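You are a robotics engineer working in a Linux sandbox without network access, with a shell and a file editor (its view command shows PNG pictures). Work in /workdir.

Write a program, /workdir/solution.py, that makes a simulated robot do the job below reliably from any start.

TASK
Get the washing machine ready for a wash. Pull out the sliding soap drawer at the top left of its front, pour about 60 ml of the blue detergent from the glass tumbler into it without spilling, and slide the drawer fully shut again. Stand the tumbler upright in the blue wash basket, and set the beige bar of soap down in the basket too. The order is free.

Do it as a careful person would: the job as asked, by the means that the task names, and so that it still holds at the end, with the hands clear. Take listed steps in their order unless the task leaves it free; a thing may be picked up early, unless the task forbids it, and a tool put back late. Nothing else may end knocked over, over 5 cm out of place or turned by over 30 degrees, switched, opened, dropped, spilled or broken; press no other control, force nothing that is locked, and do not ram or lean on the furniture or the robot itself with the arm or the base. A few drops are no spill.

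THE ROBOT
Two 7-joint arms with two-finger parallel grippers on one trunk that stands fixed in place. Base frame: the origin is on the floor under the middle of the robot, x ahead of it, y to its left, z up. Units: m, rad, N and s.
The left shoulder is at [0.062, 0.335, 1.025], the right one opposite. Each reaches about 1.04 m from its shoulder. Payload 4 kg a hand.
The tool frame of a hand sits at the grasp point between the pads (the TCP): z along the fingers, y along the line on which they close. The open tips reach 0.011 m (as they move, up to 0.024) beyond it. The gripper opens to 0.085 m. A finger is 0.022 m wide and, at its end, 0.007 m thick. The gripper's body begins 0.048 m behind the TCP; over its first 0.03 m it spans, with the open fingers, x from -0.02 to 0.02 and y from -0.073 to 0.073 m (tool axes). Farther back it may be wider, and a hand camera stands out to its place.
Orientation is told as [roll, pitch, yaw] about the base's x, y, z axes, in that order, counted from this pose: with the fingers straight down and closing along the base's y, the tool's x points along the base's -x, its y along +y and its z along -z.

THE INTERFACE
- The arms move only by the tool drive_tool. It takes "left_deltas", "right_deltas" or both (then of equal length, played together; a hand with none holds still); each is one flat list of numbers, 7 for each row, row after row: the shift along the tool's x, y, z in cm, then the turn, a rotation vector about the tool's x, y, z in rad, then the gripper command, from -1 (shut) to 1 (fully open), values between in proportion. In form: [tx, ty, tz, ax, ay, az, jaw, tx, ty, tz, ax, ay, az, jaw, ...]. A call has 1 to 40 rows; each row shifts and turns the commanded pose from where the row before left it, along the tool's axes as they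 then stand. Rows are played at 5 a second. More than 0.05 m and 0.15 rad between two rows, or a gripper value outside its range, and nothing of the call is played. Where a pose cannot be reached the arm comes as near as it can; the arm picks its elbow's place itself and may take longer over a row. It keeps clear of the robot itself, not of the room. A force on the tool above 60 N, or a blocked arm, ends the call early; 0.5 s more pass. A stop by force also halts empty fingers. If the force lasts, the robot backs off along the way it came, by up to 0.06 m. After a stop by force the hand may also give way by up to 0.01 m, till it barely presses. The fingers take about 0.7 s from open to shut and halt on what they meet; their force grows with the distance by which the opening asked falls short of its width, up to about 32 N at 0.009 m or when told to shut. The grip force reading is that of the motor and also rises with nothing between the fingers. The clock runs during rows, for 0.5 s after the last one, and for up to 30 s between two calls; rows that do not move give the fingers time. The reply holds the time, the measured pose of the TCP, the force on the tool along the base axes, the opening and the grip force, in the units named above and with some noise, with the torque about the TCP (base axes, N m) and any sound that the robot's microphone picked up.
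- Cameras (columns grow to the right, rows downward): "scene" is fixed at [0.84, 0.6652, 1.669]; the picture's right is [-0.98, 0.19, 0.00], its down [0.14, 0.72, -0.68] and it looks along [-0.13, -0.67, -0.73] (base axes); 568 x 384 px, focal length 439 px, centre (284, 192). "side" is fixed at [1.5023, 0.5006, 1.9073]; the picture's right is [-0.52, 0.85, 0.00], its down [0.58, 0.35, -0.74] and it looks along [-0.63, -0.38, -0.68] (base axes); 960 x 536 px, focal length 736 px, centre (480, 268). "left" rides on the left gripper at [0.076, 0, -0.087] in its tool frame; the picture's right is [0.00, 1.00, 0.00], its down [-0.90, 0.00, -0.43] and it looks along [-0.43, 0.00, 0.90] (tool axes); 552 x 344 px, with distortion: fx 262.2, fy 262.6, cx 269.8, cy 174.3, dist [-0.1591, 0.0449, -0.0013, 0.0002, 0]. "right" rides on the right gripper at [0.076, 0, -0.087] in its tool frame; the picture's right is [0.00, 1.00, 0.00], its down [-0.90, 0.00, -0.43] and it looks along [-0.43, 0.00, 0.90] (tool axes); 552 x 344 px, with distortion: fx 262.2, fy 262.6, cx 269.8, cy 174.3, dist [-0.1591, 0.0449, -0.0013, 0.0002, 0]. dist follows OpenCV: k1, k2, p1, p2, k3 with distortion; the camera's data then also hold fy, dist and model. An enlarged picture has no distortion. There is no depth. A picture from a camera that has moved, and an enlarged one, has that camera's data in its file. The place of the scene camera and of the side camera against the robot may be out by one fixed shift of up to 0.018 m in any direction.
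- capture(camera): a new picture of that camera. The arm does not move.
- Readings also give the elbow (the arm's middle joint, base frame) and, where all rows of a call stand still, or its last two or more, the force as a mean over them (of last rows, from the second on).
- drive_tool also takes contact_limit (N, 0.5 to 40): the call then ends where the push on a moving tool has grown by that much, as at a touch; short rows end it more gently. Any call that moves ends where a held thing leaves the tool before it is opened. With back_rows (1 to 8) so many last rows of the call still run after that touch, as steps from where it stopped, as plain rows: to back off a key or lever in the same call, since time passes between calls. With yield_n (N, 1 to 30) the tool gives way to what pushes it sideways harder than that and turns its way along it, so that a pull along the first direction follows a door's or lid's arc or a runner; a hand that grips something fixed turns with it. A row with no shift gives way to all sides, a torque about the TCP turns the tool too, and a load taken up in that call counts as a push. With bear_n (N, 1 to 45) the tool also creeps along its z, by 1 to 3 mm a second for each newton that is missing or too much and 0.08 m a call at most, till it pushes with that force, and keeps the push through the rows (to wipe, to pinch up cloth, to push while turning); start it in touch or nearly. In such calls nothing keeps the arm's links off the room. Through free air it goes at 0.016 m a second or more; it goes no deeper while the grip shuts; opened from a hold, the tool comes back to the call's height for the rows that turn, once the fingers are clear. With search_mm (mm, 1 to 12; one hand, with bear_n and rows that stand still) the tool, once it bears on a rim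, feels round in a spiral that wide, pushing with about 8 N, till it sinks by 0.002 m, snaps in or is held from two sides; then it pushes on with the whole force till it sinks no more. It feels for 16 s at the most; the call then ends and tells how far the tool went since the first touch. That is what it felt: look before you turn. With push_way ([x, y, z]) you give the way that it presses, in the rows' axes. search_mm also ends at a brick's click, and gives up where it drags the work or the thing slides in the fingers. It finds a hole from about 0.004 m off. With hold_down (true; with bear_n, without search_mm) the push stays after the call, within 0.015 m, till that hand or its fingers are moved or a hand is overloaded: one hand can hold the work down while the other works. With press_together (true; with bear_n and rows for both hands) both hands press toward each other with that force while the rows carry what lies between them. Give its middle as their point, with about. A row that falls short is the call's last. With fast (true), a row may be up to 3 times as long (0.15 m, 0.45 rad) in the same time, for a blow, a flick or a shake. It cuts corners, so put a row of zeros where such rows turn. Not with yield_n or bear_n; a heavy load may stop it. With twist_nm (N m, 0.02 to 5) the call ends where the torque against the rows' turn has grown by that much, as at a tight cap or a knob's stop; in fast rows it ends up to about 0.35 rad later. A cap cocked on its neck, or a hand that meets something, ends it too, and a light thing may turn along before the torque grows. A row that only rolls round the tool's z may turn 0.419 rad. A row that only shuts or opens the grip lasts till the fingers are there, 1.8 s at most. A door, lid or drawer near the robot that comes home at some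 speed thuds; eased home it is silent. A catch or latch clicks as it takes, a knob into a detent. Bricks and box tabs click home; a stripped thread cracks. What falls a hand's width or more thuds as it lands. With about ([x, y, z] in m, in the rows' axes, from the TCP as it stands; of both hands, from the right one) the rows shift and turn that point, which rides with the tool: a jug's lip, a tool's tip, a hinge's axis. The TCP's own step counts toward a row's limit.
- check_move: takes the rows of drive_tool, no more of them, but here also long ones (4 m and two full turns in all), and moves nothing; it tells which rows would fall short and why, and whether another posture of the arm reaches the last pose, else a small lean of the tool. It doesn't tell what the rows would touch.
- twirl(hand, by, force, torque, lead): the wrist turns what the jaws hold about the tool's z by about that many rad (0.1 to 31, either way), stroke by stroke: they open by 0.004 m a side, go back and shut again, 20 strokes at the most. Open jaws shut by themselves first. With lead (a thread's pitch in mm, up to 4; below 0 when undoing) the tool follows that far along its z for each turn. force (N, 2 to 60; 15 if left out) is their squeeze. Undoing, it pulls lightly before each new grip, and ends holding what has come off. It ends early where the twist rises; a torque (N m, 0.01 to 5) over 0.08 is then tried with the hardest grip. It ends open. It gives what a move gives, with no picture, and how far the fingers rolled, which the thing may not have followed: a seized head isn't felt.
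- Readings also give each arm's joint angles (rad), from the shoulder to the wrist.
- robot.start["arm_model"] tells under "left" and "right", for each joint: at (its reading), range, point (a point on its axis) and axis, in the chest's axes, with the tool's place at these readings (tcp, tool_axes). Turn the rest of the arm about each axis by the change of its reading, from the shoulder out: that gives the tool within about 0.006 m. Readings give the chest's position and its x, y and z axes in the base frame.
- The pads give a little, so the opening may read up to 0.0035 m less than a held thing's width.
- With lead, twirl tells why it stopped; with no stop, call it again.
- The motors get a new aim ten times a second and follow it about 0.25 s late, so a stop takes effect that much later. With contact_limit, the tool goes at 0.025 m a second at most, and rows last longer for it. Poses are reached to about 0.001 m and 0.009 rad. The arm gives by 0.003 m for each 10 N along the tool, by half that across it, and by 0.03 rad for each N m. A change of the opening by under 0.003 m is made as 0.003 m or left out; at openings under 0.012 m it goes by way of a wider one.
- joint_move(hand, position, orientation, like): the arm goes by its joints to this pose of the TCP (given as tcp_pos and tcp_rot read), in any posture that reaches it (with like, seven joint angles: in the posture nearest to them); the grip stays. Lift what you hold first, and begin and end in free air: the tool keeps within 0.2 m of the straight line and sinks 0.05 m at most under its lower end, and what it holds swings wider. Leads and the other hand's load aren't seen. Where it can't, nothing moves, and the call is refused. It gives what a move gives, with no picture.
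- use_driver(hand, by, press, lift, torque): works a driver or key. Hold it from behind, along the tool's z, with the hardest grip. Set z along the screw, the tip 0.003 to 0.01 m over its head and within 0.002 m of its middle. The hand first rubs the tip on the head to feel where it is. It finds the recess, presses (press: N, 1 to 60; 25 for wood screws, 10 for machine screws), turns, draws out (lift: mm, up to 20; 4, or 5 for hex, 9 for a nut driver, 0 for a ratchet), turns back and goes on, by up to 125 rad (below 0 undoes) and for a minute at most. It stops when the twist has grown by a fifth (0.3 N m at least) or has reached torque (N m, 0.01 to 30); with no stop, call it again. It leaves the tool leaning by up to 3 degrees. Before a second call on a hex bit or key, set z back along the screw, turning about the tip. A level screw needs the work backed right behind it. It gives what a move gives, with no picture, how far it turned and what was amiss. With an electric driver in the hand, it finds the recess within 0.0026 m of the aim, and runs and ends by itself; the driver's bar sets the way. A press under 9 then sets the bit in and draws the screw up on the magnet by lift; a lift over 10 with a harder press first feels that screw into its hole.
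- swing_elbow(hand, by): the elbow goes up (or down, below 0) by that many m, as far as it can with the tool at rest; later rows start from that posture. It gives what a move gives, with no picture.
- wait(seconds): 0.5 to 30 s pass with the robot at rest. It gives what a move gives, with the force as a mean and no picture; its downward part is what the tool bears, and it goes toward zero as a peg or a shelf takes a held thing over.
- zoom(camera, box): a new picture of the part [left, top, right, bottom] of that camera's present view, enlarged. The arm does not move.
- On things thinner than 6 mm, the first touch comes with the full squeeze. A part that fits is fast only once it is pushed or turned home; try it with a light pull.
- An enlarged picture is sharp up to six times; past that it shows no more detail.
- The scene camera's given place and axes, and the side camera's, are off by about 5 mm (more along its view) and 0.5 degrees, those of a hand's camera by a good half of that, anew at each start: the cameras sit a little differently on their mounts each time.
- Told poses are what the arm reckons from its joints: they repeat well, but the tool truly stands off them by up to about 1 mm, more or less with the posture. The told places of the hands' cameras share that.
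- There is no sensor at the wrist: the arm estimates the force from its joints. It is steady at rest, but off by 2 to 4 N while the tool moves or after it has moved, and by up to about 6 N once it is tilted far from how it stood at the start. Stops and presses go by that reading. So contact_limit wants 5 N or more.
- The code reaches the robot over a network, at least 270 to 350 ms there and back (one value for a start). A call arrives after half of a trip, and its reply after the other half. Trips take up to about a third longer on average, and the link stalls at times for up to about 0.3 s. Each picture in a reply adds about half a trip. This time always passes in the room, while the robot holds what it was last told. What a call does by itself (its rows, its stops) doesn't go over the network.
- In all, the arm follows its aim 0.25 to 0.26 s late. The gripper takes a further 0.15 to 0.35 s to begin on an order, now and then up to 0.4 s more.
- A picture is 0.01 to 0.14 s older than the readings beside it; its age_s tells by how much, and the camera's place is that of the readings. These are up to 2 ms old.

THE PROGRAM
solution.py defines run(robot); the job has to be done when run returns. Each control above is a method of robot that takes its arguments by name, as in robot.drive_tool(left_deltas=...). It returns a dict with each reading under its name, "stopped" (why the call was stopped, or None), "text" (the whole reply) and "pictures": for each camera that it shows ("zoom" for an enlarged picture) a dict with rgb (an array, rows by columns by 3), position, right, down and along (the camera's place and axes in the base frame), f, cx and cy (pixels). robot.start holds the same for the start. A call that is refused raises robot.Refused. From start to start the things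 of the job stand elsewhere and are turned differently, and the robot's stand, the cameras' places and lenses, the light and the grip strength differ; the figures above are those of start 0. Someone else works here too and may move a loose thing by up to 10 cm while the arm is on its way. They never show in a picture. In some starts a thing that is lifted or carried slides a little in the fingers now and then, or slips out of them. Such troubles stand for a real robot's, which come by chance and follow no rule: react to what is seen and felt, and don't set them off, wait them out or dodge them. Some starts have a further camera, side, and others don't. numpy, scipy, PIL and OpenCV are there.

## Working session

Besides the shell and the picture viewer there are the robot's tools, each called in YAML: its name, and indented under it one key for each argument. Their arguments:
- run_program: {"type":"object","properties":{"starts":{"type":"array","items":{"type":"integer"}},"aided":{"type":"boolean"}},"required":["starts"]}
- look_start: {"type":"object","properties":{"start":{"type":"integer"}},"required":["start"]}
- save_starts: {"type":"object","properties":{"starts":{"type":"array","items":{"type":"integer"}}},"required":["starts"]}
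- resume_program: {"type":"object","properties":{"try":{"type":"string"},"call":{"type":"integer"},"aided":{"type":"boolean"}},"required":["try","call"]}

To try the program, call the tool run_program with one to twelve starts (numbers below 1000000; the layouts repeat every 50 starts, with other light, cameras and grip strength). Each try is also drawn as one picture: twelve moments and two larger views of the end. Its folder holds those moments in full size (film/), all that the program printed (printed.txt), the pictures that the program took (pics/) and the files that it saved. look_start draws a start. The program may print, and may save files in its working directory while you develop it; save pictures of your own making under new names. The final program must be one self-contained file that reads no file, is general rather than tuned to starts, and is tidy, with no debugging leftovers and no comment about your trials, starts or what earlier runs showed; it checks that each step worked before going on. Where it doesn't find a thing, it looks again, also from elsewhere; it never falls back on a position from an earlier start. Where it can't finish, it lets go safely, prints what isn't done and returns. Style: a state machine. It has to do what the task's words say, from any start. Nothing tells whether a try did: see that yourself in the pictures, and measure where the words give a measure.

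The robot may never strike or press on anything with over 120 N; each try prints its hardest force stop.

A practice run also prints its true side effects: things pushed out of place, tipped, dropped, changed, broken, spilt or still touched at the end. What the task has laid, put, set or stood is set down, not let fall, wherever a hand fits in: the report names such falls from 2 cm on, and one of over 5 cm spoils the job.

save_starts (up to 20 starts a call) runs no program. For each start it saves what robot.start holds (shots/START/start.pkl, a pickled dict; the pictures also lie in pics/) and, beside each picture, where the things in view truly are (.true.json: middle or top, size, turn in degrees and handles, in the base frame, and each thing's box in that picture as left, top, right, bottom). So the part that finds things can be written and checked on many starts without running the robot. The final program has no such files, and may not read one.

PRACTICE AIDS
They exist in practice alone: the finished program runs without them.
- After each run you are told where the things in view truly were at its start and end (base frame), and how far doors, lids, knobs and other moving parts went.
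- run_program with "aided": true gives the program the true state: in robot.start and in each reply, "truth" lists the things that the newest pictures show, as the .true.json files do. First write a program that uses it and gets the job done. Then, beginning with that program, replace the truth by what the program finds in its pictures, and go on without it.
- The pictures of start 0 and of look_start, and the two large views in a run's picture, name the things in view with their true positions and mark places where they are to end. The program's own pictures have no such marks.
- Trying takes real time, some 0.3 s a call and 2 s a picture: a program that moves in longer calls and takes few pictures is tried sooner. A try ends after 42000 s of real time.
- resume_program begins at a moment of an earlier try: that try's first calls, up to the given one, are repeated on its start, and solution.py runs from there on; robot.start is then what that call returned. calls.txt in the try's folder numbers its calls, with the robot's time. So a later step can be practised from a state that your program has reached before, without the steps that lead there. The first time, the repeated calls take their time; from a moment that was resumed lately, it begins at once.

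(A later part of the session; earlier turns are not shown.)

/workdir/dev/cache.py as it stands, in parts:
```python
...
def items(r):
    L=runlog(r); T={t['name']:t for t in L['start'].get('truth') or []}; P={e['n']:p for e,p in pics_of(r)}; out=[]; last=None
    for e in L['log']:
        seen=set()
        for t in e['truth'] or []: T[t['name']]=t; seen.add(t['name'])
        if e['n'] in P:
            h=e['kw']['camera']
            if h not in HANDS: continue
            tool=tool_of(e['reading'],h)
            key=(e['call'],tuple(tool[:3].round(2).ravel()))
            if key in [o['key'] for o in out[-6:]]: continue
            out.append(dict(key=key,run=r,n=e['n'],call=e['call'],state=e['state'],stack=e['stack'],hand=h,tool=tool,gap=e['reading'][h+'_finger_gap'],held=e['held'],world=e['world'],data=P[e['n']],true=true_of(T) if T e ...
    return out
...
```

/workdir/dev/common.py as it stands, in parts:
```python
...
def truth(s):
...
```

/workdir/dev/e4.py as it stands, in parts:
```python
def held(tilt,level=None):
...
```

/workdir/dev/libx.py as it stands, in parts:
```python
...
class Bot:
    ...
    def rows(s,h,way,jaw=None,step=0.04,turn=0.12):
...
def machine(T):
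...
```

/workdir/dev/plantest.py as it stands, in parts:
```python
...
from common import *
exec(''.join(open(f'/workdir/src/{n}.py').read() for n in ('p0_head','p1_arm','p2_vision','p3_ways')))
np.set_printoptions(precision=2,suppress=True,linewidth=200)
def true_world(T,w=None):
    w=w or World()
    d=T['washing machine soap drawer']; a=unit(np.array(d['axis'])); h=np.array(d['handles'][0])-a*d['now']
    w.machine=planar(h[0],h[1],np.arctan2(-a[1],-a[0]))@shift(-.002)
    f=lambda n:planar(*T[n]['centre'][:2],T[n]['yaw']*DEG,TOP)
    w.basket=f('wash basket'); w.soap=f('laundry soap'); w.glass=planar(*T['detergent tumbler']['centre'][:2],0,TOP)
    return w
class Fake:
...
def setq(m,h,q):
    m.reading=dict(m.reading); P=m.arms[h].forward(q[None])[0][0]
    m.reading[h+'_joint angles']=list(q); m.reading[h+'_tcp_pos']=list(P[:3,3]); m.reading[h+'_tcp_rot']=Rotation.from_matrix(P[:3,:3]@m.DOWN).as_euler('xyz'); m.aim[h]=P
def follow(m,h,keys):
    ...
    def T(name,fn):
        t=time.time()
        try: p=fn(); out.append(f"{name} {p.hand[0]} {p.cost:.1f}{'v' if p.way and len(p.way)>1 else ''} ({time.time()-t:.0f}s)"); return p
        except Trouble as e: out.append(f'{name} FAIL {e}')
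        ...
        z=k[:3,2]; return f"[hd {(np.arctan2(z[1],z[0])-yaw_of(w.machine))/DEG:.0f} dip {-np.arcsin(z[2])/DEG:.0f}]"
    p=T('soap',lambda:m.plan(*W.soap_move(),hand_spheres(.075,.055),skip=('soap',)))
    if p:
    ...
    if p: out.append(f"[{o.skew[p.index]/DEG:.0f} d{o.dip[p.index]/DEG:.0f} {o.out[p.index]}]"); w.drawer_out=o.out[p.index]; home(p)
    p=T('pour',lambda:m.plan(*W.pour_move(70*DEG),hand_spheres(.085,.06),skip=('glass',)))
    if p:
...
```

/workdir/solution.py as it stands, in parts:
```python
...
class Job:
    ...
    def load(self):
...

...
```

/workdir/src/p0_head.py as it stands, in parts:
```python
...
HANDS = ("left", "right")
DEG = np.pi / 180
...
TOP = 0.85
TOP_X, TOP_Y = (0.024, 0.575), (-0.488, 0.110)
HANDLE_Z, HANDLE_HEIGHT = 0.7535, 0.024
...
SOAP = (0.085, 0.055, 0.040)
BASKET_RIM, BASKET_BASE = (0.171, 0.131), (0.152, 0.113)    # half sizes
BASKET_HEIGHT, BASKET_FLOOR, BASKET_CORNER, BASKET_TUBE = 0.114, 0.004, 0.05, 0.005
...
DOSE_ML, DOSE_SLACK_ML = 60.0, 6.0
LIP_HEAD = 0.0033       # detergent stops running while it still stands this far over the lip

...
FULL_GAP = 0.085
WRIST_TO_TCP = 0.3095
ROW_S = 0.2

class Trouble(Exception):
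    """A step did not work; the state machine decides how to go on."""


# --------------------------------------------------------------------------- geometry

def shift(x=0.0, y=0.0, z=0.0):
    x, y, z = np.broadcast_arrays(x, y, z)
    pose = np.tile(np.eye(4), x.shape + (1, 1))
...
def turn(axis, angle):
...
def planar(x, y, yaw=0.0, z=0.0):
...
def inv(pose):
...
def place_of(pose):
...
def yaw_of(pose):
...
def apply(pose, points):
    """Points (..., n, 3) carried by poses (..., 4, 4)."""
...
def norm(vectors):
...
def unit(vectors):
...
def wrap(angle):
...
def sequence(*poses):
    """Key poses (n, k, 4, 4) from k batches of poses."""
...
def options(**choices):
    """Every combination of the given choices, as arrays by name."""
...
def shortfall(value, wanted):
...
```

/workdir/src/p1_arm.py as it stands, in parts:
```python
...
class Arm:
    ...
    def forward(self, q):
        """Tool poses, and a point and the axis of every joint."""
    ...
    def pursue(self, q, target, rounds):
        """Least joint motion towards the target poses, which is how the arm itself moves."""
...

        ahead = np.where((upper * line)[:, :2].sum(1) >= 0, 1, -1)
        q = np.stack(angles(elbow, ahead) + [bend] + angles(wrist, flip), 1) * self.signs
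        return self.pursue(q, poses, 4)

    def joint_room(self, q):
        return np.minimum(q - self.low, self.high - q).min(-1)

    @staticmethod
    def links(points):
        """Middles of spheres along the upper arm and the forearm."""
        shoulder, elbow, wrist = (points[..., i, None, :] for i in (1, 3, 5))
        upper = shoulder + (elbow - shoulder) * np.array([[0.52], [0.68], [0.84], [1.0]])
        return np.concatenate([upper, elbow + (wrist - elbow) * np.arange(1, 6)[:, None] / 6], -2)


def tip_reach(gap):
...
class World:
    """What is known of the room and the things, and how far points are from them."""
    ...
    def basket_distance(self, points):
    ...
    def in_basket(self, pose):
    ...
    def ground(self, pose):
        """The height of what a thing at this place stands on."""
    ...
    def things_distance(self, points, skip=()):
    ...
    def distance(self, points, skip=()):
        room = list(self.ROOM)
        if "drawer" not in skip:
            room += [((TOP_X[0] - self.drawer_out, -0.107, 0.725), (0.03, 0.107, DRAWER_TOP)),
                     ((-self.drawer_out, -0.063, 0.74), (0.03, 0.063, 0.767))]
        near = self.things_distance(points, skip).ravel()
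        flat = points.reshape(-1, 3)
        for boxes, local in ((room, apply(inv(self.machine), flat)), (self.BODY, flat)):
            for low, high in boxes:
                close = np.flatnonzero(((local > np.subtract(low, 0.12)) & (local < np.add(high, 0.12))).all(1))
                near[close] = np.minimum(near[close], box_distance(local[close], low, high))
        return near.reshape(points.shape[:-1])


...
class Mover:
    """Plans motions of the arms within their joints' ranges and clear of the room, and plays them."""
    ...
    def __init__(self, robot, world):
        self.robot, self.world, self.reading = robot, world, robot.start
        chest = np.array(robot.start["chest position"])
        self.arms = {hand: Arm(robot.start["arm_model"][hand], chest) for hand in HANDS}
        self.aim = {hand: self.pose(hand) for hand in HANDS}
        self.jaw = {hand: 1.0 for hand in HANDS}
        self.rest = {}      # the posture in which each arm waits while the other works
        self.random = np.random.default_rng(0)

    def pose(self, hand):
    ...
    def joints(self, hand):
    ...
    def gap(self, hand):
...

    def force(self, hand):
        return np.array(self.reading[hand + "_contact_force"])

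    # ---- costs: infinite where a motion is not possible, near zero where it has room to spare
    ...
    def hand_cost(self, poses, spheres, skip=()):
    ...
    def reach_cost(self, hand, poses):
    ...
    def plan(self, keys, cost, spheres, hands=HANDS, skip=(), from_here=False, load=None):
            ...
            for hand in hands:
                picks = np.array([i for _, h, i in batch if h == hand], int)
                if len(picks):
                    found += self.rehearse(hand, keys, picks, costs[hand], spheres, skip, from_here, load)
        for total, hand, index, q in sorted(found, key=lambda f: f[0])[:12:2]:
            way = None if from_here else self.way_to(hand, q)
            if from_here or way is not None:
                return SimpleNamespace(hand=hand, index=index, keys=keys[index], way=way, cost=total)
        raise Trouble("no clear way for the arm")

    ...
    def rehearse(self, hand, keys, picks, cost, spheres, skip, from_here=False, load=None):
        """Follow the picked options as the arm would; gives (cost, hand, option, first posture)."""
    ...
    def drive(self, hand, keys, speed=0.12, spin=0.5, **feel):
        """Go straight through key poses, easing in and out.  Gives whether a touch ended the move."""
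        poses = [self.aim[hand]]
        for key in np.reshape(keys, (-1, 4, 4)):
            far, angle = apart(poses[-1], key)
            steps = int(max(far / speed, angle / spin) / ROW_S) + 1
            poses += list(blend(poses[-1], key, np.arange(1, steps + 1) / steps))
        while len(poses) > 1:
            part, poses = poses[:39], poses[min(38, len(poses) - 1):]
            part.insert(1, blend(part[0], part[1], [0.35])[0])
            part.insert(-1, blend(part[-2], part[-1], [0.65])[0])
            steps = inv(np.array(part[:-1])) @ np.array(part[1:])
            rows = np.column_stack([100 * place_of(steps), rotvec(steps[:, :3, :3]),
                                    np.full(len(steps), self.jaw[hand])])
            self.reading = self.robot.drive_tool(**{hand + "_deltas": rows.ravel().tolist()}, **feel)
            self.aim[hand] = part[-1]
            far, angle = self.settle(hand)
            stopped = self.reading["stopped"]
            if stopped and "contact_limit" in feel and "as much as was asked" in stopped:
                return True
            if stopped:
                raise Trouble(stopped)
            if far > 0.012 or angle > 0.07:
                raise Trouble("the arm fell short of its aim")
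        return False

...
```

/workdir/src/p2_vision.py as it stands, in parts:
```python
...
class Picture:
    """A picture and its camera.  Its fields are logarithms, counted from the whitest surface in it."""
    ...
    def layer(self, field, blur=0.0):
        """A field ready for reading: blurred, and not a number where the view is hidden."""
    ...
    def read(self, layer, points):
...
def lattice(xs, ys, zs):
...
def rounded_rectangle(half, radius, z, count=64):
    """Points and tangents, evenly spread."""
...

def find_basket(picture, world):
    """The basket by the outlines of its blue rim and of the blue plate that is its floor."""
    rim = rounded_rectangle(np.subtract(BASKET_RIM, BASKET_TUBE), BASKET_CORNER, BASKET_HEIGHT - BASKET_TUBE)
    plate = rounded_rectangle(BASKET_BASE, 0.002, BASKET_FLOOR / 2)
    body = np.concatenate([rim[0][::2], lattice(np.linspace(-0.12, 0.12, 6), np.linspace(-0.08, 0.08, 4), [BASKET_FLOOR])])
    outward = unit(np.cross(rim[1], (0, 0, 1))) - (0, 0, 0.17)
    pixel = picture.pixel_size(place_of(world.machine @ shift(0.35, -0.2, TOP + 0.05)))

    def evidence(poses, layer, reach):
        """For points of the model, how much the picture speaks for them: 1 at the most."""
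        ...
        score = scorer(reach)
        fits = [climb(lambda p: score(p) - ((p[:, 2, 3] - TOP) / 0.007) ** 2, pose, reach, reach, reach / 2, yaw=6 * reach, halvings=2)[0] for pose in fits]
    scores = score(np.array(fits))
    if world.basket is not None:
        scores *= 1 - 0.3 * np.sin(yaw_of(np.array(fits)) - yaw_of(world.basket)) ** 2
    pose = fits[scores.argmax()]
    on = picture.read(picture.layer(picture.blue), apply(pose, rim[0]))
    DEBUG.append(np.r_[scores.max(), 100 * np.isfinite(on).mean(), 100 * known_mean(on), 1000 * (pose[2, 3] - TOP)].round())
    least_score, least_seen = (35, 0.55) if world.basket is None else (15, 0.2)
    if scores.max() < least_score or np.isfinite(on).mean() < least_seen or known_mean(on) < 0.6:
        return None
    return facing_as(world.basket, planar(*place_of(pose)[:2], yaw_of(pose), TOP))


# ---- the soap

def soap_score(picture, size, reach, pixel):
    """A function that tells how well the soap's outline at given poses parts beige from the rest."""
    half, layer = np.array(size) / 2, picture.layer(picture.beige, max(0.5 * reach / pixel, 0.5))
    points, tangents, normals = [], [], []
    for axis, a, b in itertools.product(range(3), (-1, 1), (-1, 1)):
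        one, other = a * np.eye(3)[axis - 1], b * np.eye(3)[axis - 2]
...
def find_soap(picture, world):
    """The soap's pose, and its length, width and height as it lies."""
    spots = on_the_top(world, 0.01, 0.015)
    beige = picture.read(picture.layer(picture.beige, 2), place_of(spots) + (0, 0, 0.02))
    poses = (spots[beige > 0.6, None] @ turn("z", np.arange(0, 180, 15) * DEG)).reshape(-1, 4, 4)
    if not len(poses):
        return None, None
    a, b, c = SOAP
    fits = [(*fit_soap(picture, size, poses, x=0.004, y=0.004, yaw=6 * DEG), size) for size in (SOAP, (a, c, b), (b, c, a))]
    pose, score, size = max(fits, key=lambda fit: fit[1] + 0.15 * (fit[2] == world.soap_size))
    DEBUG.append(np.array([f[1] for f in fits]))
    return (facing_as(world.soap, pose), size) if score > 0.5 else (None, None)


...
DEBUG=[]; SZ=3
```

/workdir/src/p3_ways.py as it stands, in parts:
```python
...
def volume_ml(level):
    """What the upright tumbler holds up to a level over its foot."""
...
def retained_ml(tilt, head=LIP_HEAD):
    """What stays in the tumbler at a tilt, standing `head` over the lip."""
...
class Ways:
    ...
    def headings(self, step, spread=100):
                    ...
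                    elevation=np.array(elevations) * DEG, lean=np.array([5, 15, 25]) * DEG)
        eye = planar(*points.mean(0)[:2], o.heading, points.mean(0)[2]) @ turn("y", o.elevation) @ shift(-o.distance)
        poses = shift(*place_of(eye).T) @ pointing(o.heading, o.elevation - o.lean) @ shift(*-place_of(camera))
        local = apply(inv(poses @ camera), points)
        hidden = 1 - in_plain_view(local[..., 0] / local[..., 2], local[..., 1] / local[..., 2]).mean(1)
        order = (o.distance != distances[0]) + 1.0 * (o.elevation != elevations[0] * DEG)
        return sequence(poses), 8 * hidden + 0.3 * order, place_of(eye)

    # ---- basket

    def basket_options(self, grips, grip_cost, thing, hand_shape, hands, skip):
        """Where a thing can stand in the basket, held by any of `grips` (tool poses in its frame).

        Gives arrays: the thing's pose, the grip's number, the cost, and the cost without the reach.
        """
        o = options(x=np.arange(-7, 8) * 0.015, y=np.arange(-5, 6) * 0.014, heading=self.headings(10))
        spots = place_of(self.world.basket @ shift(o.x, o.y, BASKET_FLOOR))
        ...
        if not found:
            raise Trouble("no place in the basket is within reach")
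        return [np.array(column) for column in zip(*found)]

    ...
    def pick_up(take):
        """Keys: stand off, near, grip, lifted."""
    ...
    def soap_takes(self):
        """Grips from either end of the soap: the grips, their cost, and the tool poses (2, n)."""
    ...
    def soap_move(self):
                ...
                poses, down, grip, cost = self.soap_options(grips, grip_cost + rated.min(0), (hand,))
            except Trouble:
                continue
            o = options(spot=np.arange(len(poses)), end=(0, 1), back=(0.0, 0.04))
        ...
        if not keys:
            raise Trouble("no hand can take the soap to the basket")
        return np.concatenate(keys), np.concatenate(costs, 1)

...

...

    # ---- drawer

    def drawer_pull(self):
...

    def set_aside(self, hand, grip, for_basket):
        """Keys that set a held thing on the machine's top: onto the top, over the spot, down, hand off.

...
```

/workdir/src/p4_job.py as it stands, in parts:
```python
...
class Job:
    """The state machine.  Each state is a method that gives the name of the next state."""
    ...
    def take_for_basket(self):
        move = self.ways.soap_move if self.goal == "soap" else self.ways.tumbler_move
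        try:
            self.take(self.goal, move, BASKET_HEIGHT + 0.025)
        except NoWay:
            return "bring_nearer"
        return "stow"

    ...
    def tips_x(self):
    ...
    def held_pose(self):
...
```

```bash
cd /workdir/src; sed -i 's/glass/tumbler/g; s/GLASS/TUMBLER/g' p0_head.py p1_arm.py p2_vision.py p3_ways.py ../dev/{cache,plantest,v2,v3,v7}.py; rm p2_stub.py
python - <<'E'
import re,pickle
def sub(f,pairs):
    s=open(f).read()
    for a,b in pairs:
        assert s.count(a)==1,(f,a,s.count(a))
        s=s.replace(a,b)
    open(f,'w').write(s)
sub('p0_head.py',[
("LIP_HEAD = 0.0033 ","LIP_HEAD = 0.0025 "),
("""WRIST_TO_TCP = 0.3095
""","""HANDLE_GAP = 0.055      # the opening with which the fingers go round the handle
SOAP_SQUEEZE = 0.0055   # shutting this far under the soap's width holds it and does not crack it
WRIST_TO_TCP = 0.3095
"""),
('''how to go on."""

''','''how to go on."""


class NoWay(Trouble):
    """No motion of the arms does the step as things stand."""

'''),
])
sub('p1_arm.py',[
("""        near = self.things_distance(points, skip).ravel()
""","""        if self.basket is None:
            room += [((TOP_X[0], TOP_Y[0], 0), (TOP_X[1], TOP_Y[1], TOP + BASKET_HEIGHT))]
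        near = self.things_distance(points, skip).ravel()
"""),
("""        self.random = np.random.default_rng(0)
""","""        self.sounds = ""    # what has been heard during moves
        self.random = np.random.default_rng(0)
"""),
("""    def force(self, hand):
        return np.array(self.reading[hand + "_contact_force"])
""",'''    def grip_force(self, hand):
        return self.reading[hand + "_gripper_force"]

    def squeezes(self, hand):
        """Whether something keeps the fingers from the opening that was asked."""
        return self.gap(hand) > (self.jaw[hand] + 1) / 2 * FULL_GAP + 0.0012 or self.grip_force(hand) > 2.5
'''),
('raise Trouble("no clear way for the arm")','raise NoWay("no clear way for the arm")'),
("""            self.aim[hand] = part[-1]
""","""            self.aim[hand] = part[-1]
            self.sounds += str(self.reading.get("heard", ""))
"""),
])
sub('p2_vision.py',[
("def find_basket(picture, world):\n    \"\"\"The basket by the outlines of its blue rim and of the blue plate that is its floor.\"\"\"",
 "def find_basket(picture, world, glimpse=False):\n    \"\"\"The basket by the outlines of its blue rim and floor plate.  With `glimpse`, a small part of it will do.\"\"\""),
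("(35, 0.55) if world.basket is None else (15, 0.2)","(15, 0.2) if glimpse else (35, 0.55)"),
("        return None, None\n","        return None, world.soap_size\n"),
("if score > 0.5 else (None, None)","if score > 0.5 else (None, world.soap_size)"),
("fit[1] + 0.15 * (fit[2]","fit[1] + 0.2 * (fit[2]"),
("""# ---- the soap

""","""# ---- the soap

def soap_outline(size):
    return lattice((-0.5, 0.5), (-0.5, 0.5), (0, 1)) * size


"""),
])
sub('p3_ways.py',[
('raise Trouble("no place in the basket is within reach")','raise NoWay("no place in the basket is within reach")'),
('raise Trouble("no hand can take the soap to the basket")','raise NoWay("no hand can take the soap to the basket")'),
("            except Trouble:\n","            except NoWay:\n"),
("""    # ---- basket
""",'''    @staticmethod
    def step_back(tool):
        """Poses, turned as the tool is, from which its camera sees more."""
        o = options(back=np.arange(4) * 0.04, up=np.arange(1, 4) * 0.04)
        return sequence(shift(z=o.up) @ tool @ shift(z=-o.back)), 10 * (0.24 - o.back - o.up)

    # ---- basket
'''),
("""    # ---- drawer
""",'''    def mere_pick_up(self, name):
        """Keys: stand off, near, grip, lifted a little."""
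        if name == "soap":
            _, cost, takes = self.soap_takes()
            cost = np.tile(cost, 2)
        else:
            o = options(heading=self.headings(15, 105), dip=np.array([20, 26, 38]) * DEG)
            takes, cost = self.world.tumbler @ turn("z", o.heading) @ tumbler_grip(o.dip), o.dip
        return sequence(*self.pick_up(takes)[:3], shift(z=0.025) @ takes), cost

    # ---- drawer
'''),
])
s=open('p3_ways.py').read()
i=s.index("    def set_aside(")
s=s[:i]+'''    # ---- putting aside

    def onto_the_top(self, thing):
        """The pose of a held thing, brought upright over the nearest part of the machine's top."""
        x, y, z = place_of(inv(self.world.machine) @ thing)
        spot = place_of(self.world.machine @ shift(max(x, 0.08), np.clip(y, -0.42, 0.04)))
        return planar(*spot[:2], yaw_of(thing), max(z, TOP + 0.025))

    def set_aside(self, hand, grip):
        """Keys: onto the top, over a spot that suits the hand nearest the basket, down, hand off."""
        onto = self.onto_the_top(self.mover.aim[hand] @ inv(grip))
        o = options(x=np.arange(0.09, 0.26, 0.025), y=np.arange(-0.41, 0.05, 0.03), heading=self.headings(15, 105))
        spots = place_of(self.world.machine @ shift(o.x, o.y, TOP))
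        down = shift(*spots.T) @ turn("z", o.heading) @ grip
        shoulders = [arm.shoulder for arm in self.mover.arms.values()]
        away = norm((spots - min(shoulders, key=lambda at: norm(at - place_of(self.world.basket))))[:, :2])
        cost = (1.5 * norm((spots - place_of(onto))[:, :2]) + 0.3 * wrap(o.heading - yaw_of(onto)) ** 2
                + 2 * shortfall(o.x, 0.14) + 3 * shortfall(self.world.basket_distance(spots + (0, 0, 0.09))[1], 0.09)
                + 4 * shortfall(0.9 - away, 0.17) + 4 * shortfall(away - 0.35, 0.2))
        return sequence(onto @ grip, shift(z=0.025) @ down, down, shift(z=0.04) @ down @ shift(z=-0.09)), cost
'''
open('p3_ways.py','w').write(s)
D=pickle.load(open('../dev/data.pkl','rb'))
for d in D:
    for k in ('true','world'):
        if d[k] and 'glass' in d[k]: d[k]['tumbler']=d[k].pop('glass')
    if d['held'] and d['held']['name']=='glass': d['held']['name']='tumbler'
    d['state']=d['state'].replace('glass','tumbler')
pickle.dump(D,open('../dev/data.pkl','wb'))
E
cat > p9_dev.py <<'E'


# ------------- development only
import pickle, time, traceback, sys
np.set_printoptions(precision=4, suppress=True, linewidth=200)
import builtins
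DETAIL = open('detail.txt', 'w')
def say(*a): builtins.print(*a, file=DETAIL, flush=True)
def print(*a, **k): builtins.print(*a, **k); say(*a)
T0 = time.time()
JOB = []; LOG = []; STATE = ['']
class Spy:
    def __init__(s, r):
        s.r, s.start, s.Refused, s.n = r, r.start, r.Refused, 0; s.last = r.start
    def __getattr__(s, name):
        def call(**kw):
            try: rep = getattr(s.r, name)(**kw)
            except s.Refused as e:
                print('   REFUSED', name, e); raise
            s.n += 1
            if 'left_tcp_pos' in rep: s.last = rep
            j = JOB[0]; h = j.hand or 'left'
            if rep.get('stopped'): (say if 'as was asked' in rep['stopped'] else print)(f"   #{s.n} t={rep['t']:.0f} stop: {rep['stopped'][:70]} F={rep[h+'_contact_force']}")
            if rep.get('heard'): say(f'   #{s.n} heard', rep['heard'])
            f = sys._getframe(1); stack = []
            while f: stack.append(f.f_code.co_name); f = f.f_back
            w = j.world
            LOG.append(dict(n=s.n, wall=time.time() - T0, call=name, kw=kw, state=STATE[0], stack=stack[:6], hand=j.hand, held=j.held and dict(vars(j.held)),
                world={k: v for k, v in vars(w).items()}, reading={k: v for k, v in s.last.items() if k not in ('pictures', 'truth', 'arm_model')}, text=rep.get('text'), truth=rep.get('truth'),
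                pics={k: {a: b for a, b in p.items() if a != 'rgb'} for k, p in rep.get('pictures', {}).items()}))
            return rep
        return call
def run(robot):
    spy = Spy(robot); job = Job(spy); JOB.append(job)
    def wrap_state(name):
        fn = getattr(job, name)
        def w():
            STATE[0] = name
            if name not in ('choose', 'begin'): say(f"== #{spy.n} t={spy.last['t']:.0f} wall={time.time() - T0:.0f} {name}")
            return fn()
        setattr(job, name, w)
    for name in STATES: wrap_state(name)
    plan = job.mover.plan
    def loud(*a, **k):
        t = time.process_time(); p = plan(*a, **k); z = p.keys[min(2, len(p.keys) - 1)][:3, 2]
        say(f"   plan {p.hand} cost {p.cost:.1f} hd {(np.arctan2(z[1], z[0]) - yaw_of(job.world.machine)) / DEG:.0f} dip {-np.arcsin(z[2]) / DEG:.0f}"); return p
    job.mover.plan = loud
    push = job.push_handle
    def loud_push(*a):
        x = push(*a); say(f"   touch {x} tips at {job.tips_x():.4f}"); return x
    job.push_handle = loud_push
    find = job.find
    def loud_find(name, *a, **k):
        DEBUG.clear(); x = find(name, *a, **k); p = getattr(job.world, name)
        say(f"   #{spy.n} {name} " + ('none' if x is None else f"{place_of(p)[:2].round(3)} {yaw_of(p) / DEG:.0f} moved {1000 * x:.0f}"), DEBUG[-1].round(2) if DEBUG else ''); return x
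    job.find = loud_find
    seen = job.seen_in_hand
    def loud_seen():
        DEBUG.clear(); x = seen()
        say(f"   #{spy.n} in hand", None if x is None else (1000 * (x - job.held.seen)).round(), DEBUG[-1].round(2) if DEBUG else '', f"gap {job.mover.gap(job.hand):.4f} F {job.mover.grip_force(job.hand):.0f}"); return x
    job.seen_in_hand = loud_seen
    for fname in ('find_machine', 'find_machine_roughly'):
        def loud_m(*a, fn=globals()[fname], fname=fname):
            DEBUG.clear(); p = fn(*a); say(f"   #{spy.n} {fname}", None if p is None else f"{place_of(p)[:2].round(3)} {yaw_of(p) / DEG:.1f}", np.round(DEBUG[-1], 2) if DEBUG else ''); return p
        globals()[fname] = loud_m
    try: job.run()
    except Exception: traceback.print_exc(file=sys.stdout)
    print(f"== end #{spy.n} t={spy.last['t']:.0f} wall={time.time() - T0:.0f}")
    pickle.dump(dict(log=LOG, start={k: v for k, v in robot.start.items()}), open('log.pkl', 'wb'))
STATES = 'choose begin survey measure_machine find_things finish recover give_up take_for_basket bring_nearer stow open_drawer shut_drawer take_to_pour pour gauge gauge_from_afar'.split()
E
cat > ../build.sh <<'E'
#!/bin/bash
cd /workdir/src
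case $1 in
 dev) cat p0_head.py p1_arm.py p2_vision.py p3_ways.py p4_job.py p9_dev.py > ../solution.py;;
 final) cat p0_head.py p1_arm.py p2_vision.py p3_ways.py p4_job.py | grep -v DEBUG > ../solution.py;;
esac
python -m py_compile ../solution.py && wc -l ../solution.py
E
cd ..; ./build.sh dev; python -m pyflakes solution.py 2>&1 | head; grep -n "set_aside\|drop_off" dev/plantest.py
```

```text
1969 ../solution.py
python3.13: No module named pyflakes
50:        p=T('aside',lambda:m.plan(*W.set_aside(h,grip,True),hand_spheres(.085,.06),(h,),from_here=True,load=carried(tumbler_spheres(),inv(grip))))
```

```bash
cd /workdir/dev; sed -i 's/W.set_aside(h,grip,True)/W.set_aside(h,grip)/' plantest.py; cat > mock.py <<'E'
"""Kinematic stand-in for the robot: exercises the state machine with the finders replaced by the truth."""
import sys,time,warnings,traceback
from common import *
warnings.simplefilter('ignore')
exec(''.join(open(f'/workdir/src/{n}.py').read() for n in ('p0_head','p1_arm','p2_vision','p3_ways','p4_job')))
np.set_printoptions(precision=3,suppress=True,linewidth=200)
def true_world(T):
    w=World(); d=T['washing machine soap drawer']; a=unit(np.array(d['axis'])); h=np.array(d['handles'][0])-a*d['now']
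    w.machine=planar(h[0],h[1],np.arctan2(-a[1],-a[0]))@shift(-.002)
    f=lambda n:planar(*T[n]['centre'][:2],T[n]['yaw']*DEG,TOP)
    w.basket=f('wash basket'); w.soap=f('laundry soap'); w.tumbler=planar(*T['detergent tumbler']['centre'][:2],0,TOP); return w
class Mock:
    class Refused(Exception): pass
    def __init__(s,n,fault):
        s.start=load(n); s.w=true_world(truth(n)); s.m=Mover(s,World()); s.q={h:s.m.joints(h) for h in HANDS}; s.gap={h:.085 for h in HANDS}; s.F={h:0 for h in HANDS}
        s.cmd={h:s.tool(h) for h in HANDS}; s.held=None; s.ml=110; s.n=0; s.fault=fault; s.rng=np.random.default_rng(n); s.done=False; s.least=1; s.cam=inv(s.m.pose('left'))@Picture(s.start['pictures']['left']).pose
        s.which=s.rng.choice(['soap','tumbler','basket'] if fault=='move' else ['soap','tumbler']); s.z=s.rng.uniform(.005,.1)
    def tool(s,h): return s.m.arms[h].forward(s.q[h][None])[0][0]
    def reply(s,stopped=None,**k):
        r=dict(stopped=stopped,**k); s.n+=1
        for h in HANDS:
            P=s.tool(h); r[h+'_tcp_pos']=list(P[:3,3]); r[h+'_tcp_rot']=Rotation.from_matrix(P[:3,:3]@Mover.DOWN).as_euler('xyz'); r[h+'_joint angles']=list(s.q[h]); r[h+'_finger_gap']=s.gap[h]; r[h+'_gripper_force']=s.F[h]
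        return r
    def disturb(s,h):
        t=getattr(s.w,s.which); P=s.tool(h)
        if s.done or not s.fault: return
        if s.fault=='move' and not(s.held and s.held[0]==s.which) and norm(place_of(P)-place_of(t))<.2:
            for _ in range(500):
                a=s.rng.uniform(0,6.3); new=shift(.09*np.cos(a),.09*np.sin(a))@t; l=place_of(inv(s.w.machine)@new); m=.15 if s.which=='basket' else .05
                setattr(s.w,s.which,new)
                ok=TOP_X[0]+m<l[0]<TOP_X[1]-m and TOP_Y[0]+m<l[1]<TOP_Y[1]-m and norm(place_of(s.w.soap)-place_of(s.w.tumbler))>.1 and all(abs(s.w.basket_distance(place_of(x)[None]+(0,0,.1))[1][0])>.05 for x in(s.w.soap,s.w.tumbler)) and not(s.which!='basket' and s.w.in_basket(new))
                if ok: print('  ! moved',s.which); break
                setattr(s.w,s.which,t)
            s.done=True
        if s.fault in('slip','slide') and s.held and s.held[0]==s.which and t[2,3]>TOP+min(s.z,.02 if s.which=='tumbler' else 1):
            s.done=True; print('  !',s.fault,s.which,round(t[2,3]-TOP,3))
            if s.fault=='slip': s.drop(h); s.gap[h]=s.asked; return 'the held thing left the tool'
            new=shift(z=-min(.015,t[2,3]-TOP))@t; setattr(s.w,s.which,new); s.held=(s.which,inv(P)@new)
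    def drop(s,h):
        name=s.held[0]; s.held=None; s.F[h]=0
        if name!='drawer':
            t=getattr(s.w,name); g=s.w.ground(t); print(f'  released {name} {1000*(t[2,3]-g):.0f} mm up'); setattr(s.w,name,planar(*t[:2,3],yaw_of(t)*(name=='soap'),g))
    def joint_move(s,hand,position,orientation,like):
        s.q[hand]=np.array(like); s.cmd[hand]=s.tool(hand); s.disturb(hand); return s.reply()
    def wait(s,seconds): return s.reply()
    def drive_tool(s,contact_limit=None,**k):
        (key,rows),=k.items(); h=key[:-7]; rows=np.reshape(rows,(-1,7)); assert len(rows)<=40 and norm(rows[:,:3]).max()<=5 and norm(rows[:,3:6]).max()<=.15,rows; extra={}
        for r in rows:
            st=shift(*r[:3]/100); st[:3,:3]=Rotation.from_rotvec(r[3:6]).as_matrix(); s.cmd[h]=s.cmd[h]@st; s.q[h]=s.m.arms[h].pursue(s.q[h][None],s.cmd[h][None],3)[0]; P=s.tool(h); stop=None
            s.asked=g=(r[6]+1)/2*.085; L=inv(s.w.machine)@P
            if s.held and g>s.gap[h]: s.drop(h)
            if not s.held:
                s.gap[h]=g
                for name,w,c in(('soap',.053,(0,0,.03)),('tumbler',.058,(0,0,.06))):
                    if g<w and norm(apply(getattr(s.w,name),[c])[0]-place_of(P))<.035: s.held=(name,inv(P)@getattr(s.w,name)); s.gap[h]=w; s.F[h]=8
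                x=tips_x(L,0)
                if abs(L[2,3]-HANDLE_Z)<.02 and abs(L[1,3])<.05 and x>-s.w.drawer_out and g==0:
                    if not r[:3].any(): s.held=('drawer',L[0,3]+s.w.drawer_out); s.gap[h]=.022
                    elif r[2]>0:
                        if s.w.drawer_out and x>0: extra['heard']='click'
                        s.w.drawer_out=max(-x,0); stop='as much as was asked' if x>0 else None
            if s.held and s.held[0]=='drawer': s.w.drawer_out=s.held[1]-L[0,3]
            elif s.held:
                t=P@s.held[1]; setattr(s.w,s.held[0],t)
                if t[2,3]<s.w.ground(t)-.0005 and s.w.distance(place_of(t)[None],('soap','tumbler'))[0]<.01 and t[2,2]>.9 and contact_limit: stop='as much as was asked'
                if s.held[0]=='tumbler' and t[2,2]<.99: s.ml=min(s.ml,retained_ml(np.arccos(t[2,2])))
            stop=stop or s.disturb(h)
            if stop: s.cmd[h]=P; return s.reply(stop,**extra)
        return s.reply(**extra)
    def capture(s,camera):
        d=dict(s.start['pictures'][camera])
        if camera in HANDS: C=s.tool(camera)@s.cam; d.update(position=C[:3,3],right=C[:3,0],down=C[:3,1],along=C[:3,2])
        return dict(pictures={camera:d,'zoom':d})
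    def zoom(s,camera,box): return s.capture(camera)
def vis(p,pts): return np.isfinite(p.read(p.layer(p.light),pts)).mean()
find_machine_roughly=lambda ps:R.w.machine@planar(.02,-.02,.03)
find_machine=lambda p,r:R.w.machine@shift(.003)
find_basket=lambda p,w,glimpse=False:R.w.basket if vis(p,apply(R.w.basket,rounded_rectangle(BASKET_RIM,.05,.11)[0]))>(.2 if glimpse else .55) else None
find_soap=lambda p,w:(R.w.soap if vis(p,apply(R.w.soap,soap_outline(SOAP)))>.6 else None,SOAP)
find_tumbler=lambda p,w:R.w.tumbler if vis(p,apply(R.w.tumbler,tumbler_outline()[24:]))>.7 else None
find_level=lambda p,t:brentq(lambda l:volume_ml(l)-R.ml,.007,.09)
find_held_soap=lambda *a:R.w.soap
find_held_tumbler=lambda *a:R.w.tumbler
for a in sys.argv[1:]:
    n,_,fault=a.partition(':'); R=Mock(int(n),fault); t=time.time(); print('==',a); job=Job(R)
    if fault=='nearer':
        def once(fn):
            c=[]
            def f(*a):
                c.append(1)
                if len(c)<=1+(fn.__name__=='pour_move'): raise NoWay('x')
                return fn(*a)
            return f
        for k in('soap_move','tumbler_move','pour_move'): setattr(job.ways,k,once(getattr(job.ways,k)))
    if fault=='giveup': job.plan_carry=lambda *a:(_ for _ in()).throw(Trouble('x'))
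    try: job.run()
    except Exception: traceback.print_exc()
    print(f'  calls {R.n} ml {R.ml:.0f} drawer {R.w.drawer_out:.3f} in',R.w.in_basket(R.w.soap),R.w.in_basket(R.w.tumbler),f'{time.time()-t:.0f}s',flush=True)
E
cat > mk.sh <<'E'
#!/bin/bash
a=("$@"); n=$((${#a[@]}/2))
OMP_NUM_THREADS=1 timeout 560 python mock.py ${a[@]:0:$n} > p1.txt 2>&1 &  OMP_NUM_THREADS=1 timeout 560 python mock.py ${a[@]:$n} > p2.txt 2>&1; wait; cat p1.txt p2.txt | grep -v "ml in the tumbler\|released .* -\?[0-3] mm" | cut -c1-200
E
chmod +x mk.sh; ./mk.sh 0 2:move 3:slip 4:slide 6:nearer 8:giveup
```

```text
== 0
stow: no clear way for the arm
stow: no clear way for the arm
stow: no clear way for the arm
stow: no clear way for the arm
stow: no clear way for the arm
Not done: the soap is not in the basket
  calls 158 ml 50 drawer 0.000 in False True 10s
== 2:move
  ! moved basket
  calls 91 ml 50 drawer 0.000 in True True 8s
== 3:slip
  ! slip tumbler 0.023
  released tumbler 23 mm up
take_to_pour: the tumbler has slipped from the fingers
  released tumbler 60 mm up
  calls 118 ml 50 drawer 0.000 in True True 7s
== 4:slide
stow: no clear way for the arm
stow: no clear way for the arm
stow: no clear way for the arm
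stow: no clear way for the arm
stow: no clear way for the arm
  ! slide tumbler 0.023
take_to_pour: the tumbler has slid in the fingers
Not done: the soap is not in the basket
  calls 198 ml 50 drawer 0.000 in False True 14s
== 6:nearer
  calls 136 ml 50 drawer 0.000 in True True 9s
== 8:giveup
stow: x
recover: x
recover: x
recover: x
recover: x
recover: x
recover: x
recover: x
Not done: the soap is not in the basket
Not done: the dose of detergent is not in the drawer
Not done: the tumbler does not stand in the basket
  calls 28 ml 110 drawer 0.000 in False False 4s
```

```bash
cd /workdir/dev; cat > x2.py <<'E'
import sys; a=sys.argv[1]; sys.argv=sys.argv[:1]
exec(open('mock.py').read())
R=Mock(int(a),''); job=Job(R)
op=job.mover.plan
def loud(keys,cost,*a,**k):
    try: p=op(keys,cost,*a,**k)
    except Trouble: 
        print('FAIL',keys.shape); global K; K=(keys,cost,a,k); raise SystemExit
    print(p.hand,round(p.cost,1),[(place_of(inv(R.w.machine)@x),round((np.arctan2(x[1,2],x[0,2])-yaw_of(R.w.machine))/DEG),round(-np.arcsin(x[2,2])/DEG)) for x in p.keys[-3:]]); return p
job.mover.plan=loud
try: job.run()
except SystemExit:
    keys,cost,a,k=K; m=job.mover; h=job.hand
    print('hd',np.unique(((np.arctan2(keys[:,0,1,2],keys[:,0,0,2])-yaw_of(R.w.machine))/DEG).round()), 'q',m.joints(h), m.arms[h].low,m.arms[h].high)
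    print('reach',np.isfinite(m.reach_cost(h,keys)).sum(),'hand',np.isfinite(m.hand_cost(keys,a[0])).sum())
    picks=np.arange(len(keys)); print(len(m.rehearse(h,keys,picks,cost,a[0],(),True,None)),len(m.rehearse(h,keys,picks,cost,a[0],(),True,k['load'])))
    print(job.held.grip, place_of(job.held_pose()))
E
python x2.py 0; python x2.py 4
```

```text
left 0.4 [(array([-0.714, -0.105,  1.2  ]), 105, 70)]
right 0.3 [(array([ 0.155, -0.908,  1.2  ]), -5, 70)]
left 2.4 [(array([ 0.085, -0.221,  1.115]), 17, 60)]
right 0.4 [(array([ 0.128, -0.457,  1.208]), 60, 35)]
right 5.0 [(array([ 0.122, -0.349,  1.019]), -26, 38), (array([ 0.337, -0.101,  1.019]), 60, 38), (array([ 0.357, -0.066,  0.884]), 60, 38)]
FAIL (8, 2, 4, 4)
hd [80.] q [ 0.867  0.947  0.505  0.883  0.484  1.574 -1.801] [-3.054 -2.199 -3.054  0.035 -3.054 -2.042 -3.054] [3.054 2.199 3.054 2.531 3.054 2.042 3.054]
reach 0 hand 8
0 0
[[-0.616  0.    -0.788 -0.   ]
 [ 0.     1.     0.     0.   ]
 [ 0.788  0.    -0.616  0.03 ]
 [ 0.     0.     0.     1.   ]] [ 0.638 -0.156  0.989]
left 0.5 [(array([-0.716, -0.124,  1.2  ]), 115, 70)]
right 0.3 [(array([ 0.205, -0.909,  1.2  ]), -5, 70)]
left 2.1 [(array([ 0.081, -0.222,  1.186]), 17, 60)]
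right 0.4 [(array([ 0.129, -0.456,  1.21 ]), 60, 35)]
right 2.2 [(array([ 0.098, -0.365,  1.019]), 124, 38), (array([ 0.438, -0.177,  1.019]), 30, 38), (array([ 0.473, -0.157,  0.884]), 30, 38)]
FAIL (26, 2, 4, 4)
hd [80. 90.] q [-0.078  0.526 -0.035  1.653 -1.04   1.101  2.   ] [-3.054 -2.199 -3.054  0.035 -3.054 -2.042 -3.054] [3.054 2.199 3.054 2.531 3.054 2.042 3.054]
reach 0 hand 26
0 0
[[-0.616  0.    -0.788  0.   ]
 [ 0.     1.     0.     0.   ]
 [ 0.788  0.    -0.616  0.03 ]
 [ 0.     0.     0.     1.   ]] [ 0.575 -0.115  0.989]
```

```bash
cd /workdir/src; python - <<'E'
s=open('p4_job.py').read()
a='''        if name == "soap":
            outline = soap_outline(self.world.soap_size)
        else:
            outline, grip = tumbler_outline(), turn("z", -np.arctan2(grip[1, 2], grip[0, 2])) @ grip
'''
b='''        outline = soap_outline(self.world.soap_size) if name == "soap" else tumbler_outline()
        grip = turn("z", -np.arctan2(grip[1, 2], grip[0, 2])) @ grip       # a held thing heads as the fingers do
'''
assert a in s; open('p4_job.py','w').write(s.replace(a,b))
E
cd ../dev; sed -i "s/if g<w and norm/if g<w and was>g+1e-6 and norm/; s/            s.asked=g=/            was=s.gap[h]; s.asked=g=/" mock.py; ./mk.sh $(seq 0 49) | grep -v "^==" | sort | cut -c1-200 | sed 's/calls [0-9]* //; s/[0-9]*s$//' | sort | uniq -c; grep -B1 -v "^==\|calls\|ml in\|released" p1.txt p2.txt | head -60
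```

```text
     50   ml 50 drawer 0.000 in True True 
      2   released soap 10 mm up
```

```bash
cd /workdir/dev; ./mk.sh $(for i in $(seq 0 49); do echo $i:move; done) > o.txt; grep -c "True True" o.txt; awk '/^==/{h=$2;next} /! /{m=$0;next} /calls/{if($0!~/True True/)print h,m,$0;next} {print h,m,$0}' o.txt | cut -c1-150
```

```text
47
1:move   ! moved basket   released soap 10 mm up
3:move   ! moved basket stow: the basket is not where it was
8:move   ! moved basket stow: the basket is not where it was
14:move   ! moved soap stow: no clear way for the arm
20:move   ! moved basket stow: no clear way for the arm
20:move   ! moved basket bring_nearer: no clear way for the arm
20:move   ! moved basket bring_nearer: no clear way for the arm
20:move   ! moved basket Not done: the soap is not in the basket
20:move   ! moved basket   calls 97 ml 50 drawer 0.000 in False True 8s
22:move   ! moved basket stow: the basket is not where it was
37:move   ! moved soap Not done: the soap is not in the basket
37:move   ! moved soap   calls 149 ml 50 drawer 0.000 in False True 11s
39:move   ! moved basket stow: no clear way for the arm
39:move   ! moved basket stow: no clear way for the arm
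45:move   ! moved basket stow: no clear way for the arm
45:move   ! moved basket bring_nearer: no clear way for the arm
45:move   ! moved basket bring_nearer: no clear way for the arm
45:move   ! moved basket Not done: the soap is not in the basket
45:move   ! moved basket   calls 96 ml 50 drawer 0.000 in False True 7s
48:move   ! moved soap   released soap 10 mm up
```

```bash
cd /workdir/dev; ./mk.sh $(for i in $(seq 0 24); do echo $i:slip $((i+25)):slide; done) > o.txt; grep -c "True True" o.txt; awk '/^==/{h=$2;next} /! /{m=$0;next} /calls/{if($0!~/True True/)print h,m,$0;next} /has sli|released/{next} {print h,m,$0}' o.txt | cut -c1-150
```

```text
50
```

```bash
cd /workdir/dev; cat > x2.py <<'E'
import sys; a=sys.argv[1]; sys.argv=sys.argv[:1]
exec(open('mock.py').read())
R=Mock(int(a),'move'); job=Job(R); M=inv(R.w.machine)
op=job.mover.plan
def show(): print('   things',[(n,place_of(M@getattr(R.w,n))[:2],round(yaw_of(M@getattr(R.w,n))/DEG)) for n in Job.THINGS])
print('shoulders',[place_of(M@shift(*x.shoulder))[:2] for x in job.mover.arms.values()]); show()
def loud(keys,cost,*a,**k):
    who=[sys._getframe(i).f_code.co_name for i in (1,2,3)]
    try: p=op(keys,cost,*a,**k)
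    except Trouble: print('FAIL',who,keys.shape); raise
    if job.goal=='soap': print(who[1],p.hand,round(p.cost,1),[(place_of(M@x)[:2],round((np.arctan2(x[1,2],x[0,2])-yaw_of(R.w.machine))/DEG),round(-np.arcsin(x[2,2])/DEG)) for x in p.keys[-1:]]); show()
    return p
job.mover.plan=loud
job.GOALS={'soap':''}; job.PATIENCE=3
job.run()
E
for s in 20 37 45; do python x2.py $s | uniq | sed 's/array//g' | cut -c1-170 | tail -n 18; echo; done
```

```text
   things [('basket', ([ 0.355, -0.343]), 174), ('soap', ([ 0.08 , -0.352]), 0), ('tumbler', ([ 0.142, -0.003]), 45)]
take right 0.3 [(([ 0.416, -0.335]), 20, 38)]
   things [('basket', ([ 0.355, -0.343]), 174), ('soap', ([ 0.08 , -0.352]), 0), ('tumbler', ([ 0.142, -0.003]), 45)]
stow right 0.0 [(([ 0.432, -0.323]), 10, 38)]
   things [('basket', ([ 0.355, -0.343]), 174), ('soap', ([ 0.08 , -0.352]), 0), ('tumbler', ([ 0.142, -0.003]), 45)]
  ! moved basket
basket_stays right 0.0 [(([ 0.339, -0.339]), 10, 38)]
   things [('basket', ([ 0.283, -0.288]), 174), ('soap', ([ 0.432, -0.323]), 10), ('tumbler', ([ 0.142, -0.003]), 45)]
FAIL ['plan_carry', 'basket_stays', 'stow'] (12, 1, 4, 4)
stow: no clear way for the arm
put_aside right 1.3 [(([ 0.058, -0.201]), 60, 38)]
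   things [('basket', ([ 0.283, -0.288]), 174), ('soap', ([ 0.339, -0.339]), 10), ('tumbler', ([ 0.142, -0.003]), 45)]
  released soap -1 mm up
find_things right 0.4 [(([ 0.06 , -0.404]), 45, 35)]
   things [('basket', ([ 0.283, -0.288]), 174), ('soap', ([ 0.093, -0.14 ]), 60), ('tumbler', ([ 0.142, -0.003]), 45)]
FAIL ['come_up_to', 'take', 'bring_nearer'] (48, 4, 4, 4)
bring_nearer: no clear way for the arm
Not done: 

put_aside left 0.1 [(([ 0.093, -0.247]), -15, 55)]
   things [('basket', ([ 0.375, -0.271]), 77), ('soap', ([ 0.102, -0.251]), 154), ('tumbler', ([0.152, 0.023]), 45)]
  released soap -1 mm up
take left 0.0 [(([ 0.143, -0.26 ]), -15, 55)]
   things [('basket', ([ 0.375, -0.271]), 77), ('soap', ([ 0.143, -0.26 ]), 165), ('tumbler', ([0.152, 0.023]), 45)]
take left 0.0 [(([ 0.143, -0.26 ]), -15, 55)]
   things [('basket', ([ 0.375, -0.271]), 77), ('soap', ([ 0.143, -0.26 ]), 165), ('tumbler', ([0.152, 0.023]), 45)]
put_aside left 0.0 [(([ 0.093, -0.247]), -15, 55)]
   things [('basket', ([ 0.375, -0.271]), 77), ('soap', ([ 0.143, -0.26 ]), 165), ('tumbler', ([0.152, 0.023]), 45)]
  released soap -1 mm up
take left 0.0 [(([ 0.143, -0.26 ]), -15, 55)]
   things [('basket', ([ 0.375, -0.271]), 77), ('soap', ([ 0.143, -0.26 ]), 165), ('tumbler', ([0.152, 0.023]), 45)]
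take left 0.0 [(([ 0.143, -0.26 ]), -15, 55)]
   things [('basket', ([ 0.375, -0.271]), 77), ('soap', ([ 0.143, -0.26 ]), 165), ('tumbler', ([0.152, 0.023]), 45)]
put_aside left 0.0 [(([ 0.093, -0.247]), -15, 55)]
   things [('basket', ([ 0.375, -0.271]), 77), ('soap', ([ 0.143, -0.26 ]), 165), ('tumbler', ([0.152, 0.023]), 45)]
  released soap -1 mm up
Not done: 

   things [('basket', ([ 0.36 , -0.349]), -10), ('soap', ([ 0.08 , -0.352]), 0), ('tumbler', ([ 0.17 , -0.033]), 45)]
take right 0.3 [(([ 0.434, -0.362]), 10, 38)]
   things [('basket', ([ 0.36 , -0.349]), -10), ('soap', ([ 0.08 , -0.352]), 0), ('tumbler', ([ 0.17 , -0.033]), 45)]
stow right 0.0 [(([ 0.439, -0.335]), 30, 38)]
   things [('basket', ([ 0.36 , -0.349]), -10), ('soap', ([ 0.08 , -0.352]), 0), ('tumbler', ([ 0.17 , -0.033]), 45)]
  ! moved basket
basket_stays right 0.1 [(([ 0.357, -0.382]), 30, 38)]
   things [('basket', ([ 0.275, -0.319]), -10), ('soap', ([ 0.439, -0.335]), 30), ('tumbler', ([ 0.17 , -0.033]), 45)]
FAIL ['plan_carry', 'basket_stays', 'stow'] (12, 1, 4, 4)
stow: no clear way for the arm
put_aside right 2.4 [(([ 0.058, -0.201]), 60, 38)]
   things [('basket', ([ 0.275, -0.319]), -10), ('soap', ([ 0.357, -0.382]), 30), ('tumbler', ([ 0.17 , -0.033]), 45)]
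  released soap -1 mm up
find_things right 0.4 [(([ 0.061, -0.404]), 45, 35)]
   things [('basket', ([ 0.275, -0.319]), -10), ('soap', ([ 0.093, -0.14 ]), 60), ('tumbler', ([ 0.17 , -0.033]), 45)]
FAIL ['come_up_to', 'take', 'bring_nearer'] (48, 4, 4, 4)
bring_nearer: no clear way for the arm
Not done: 
```

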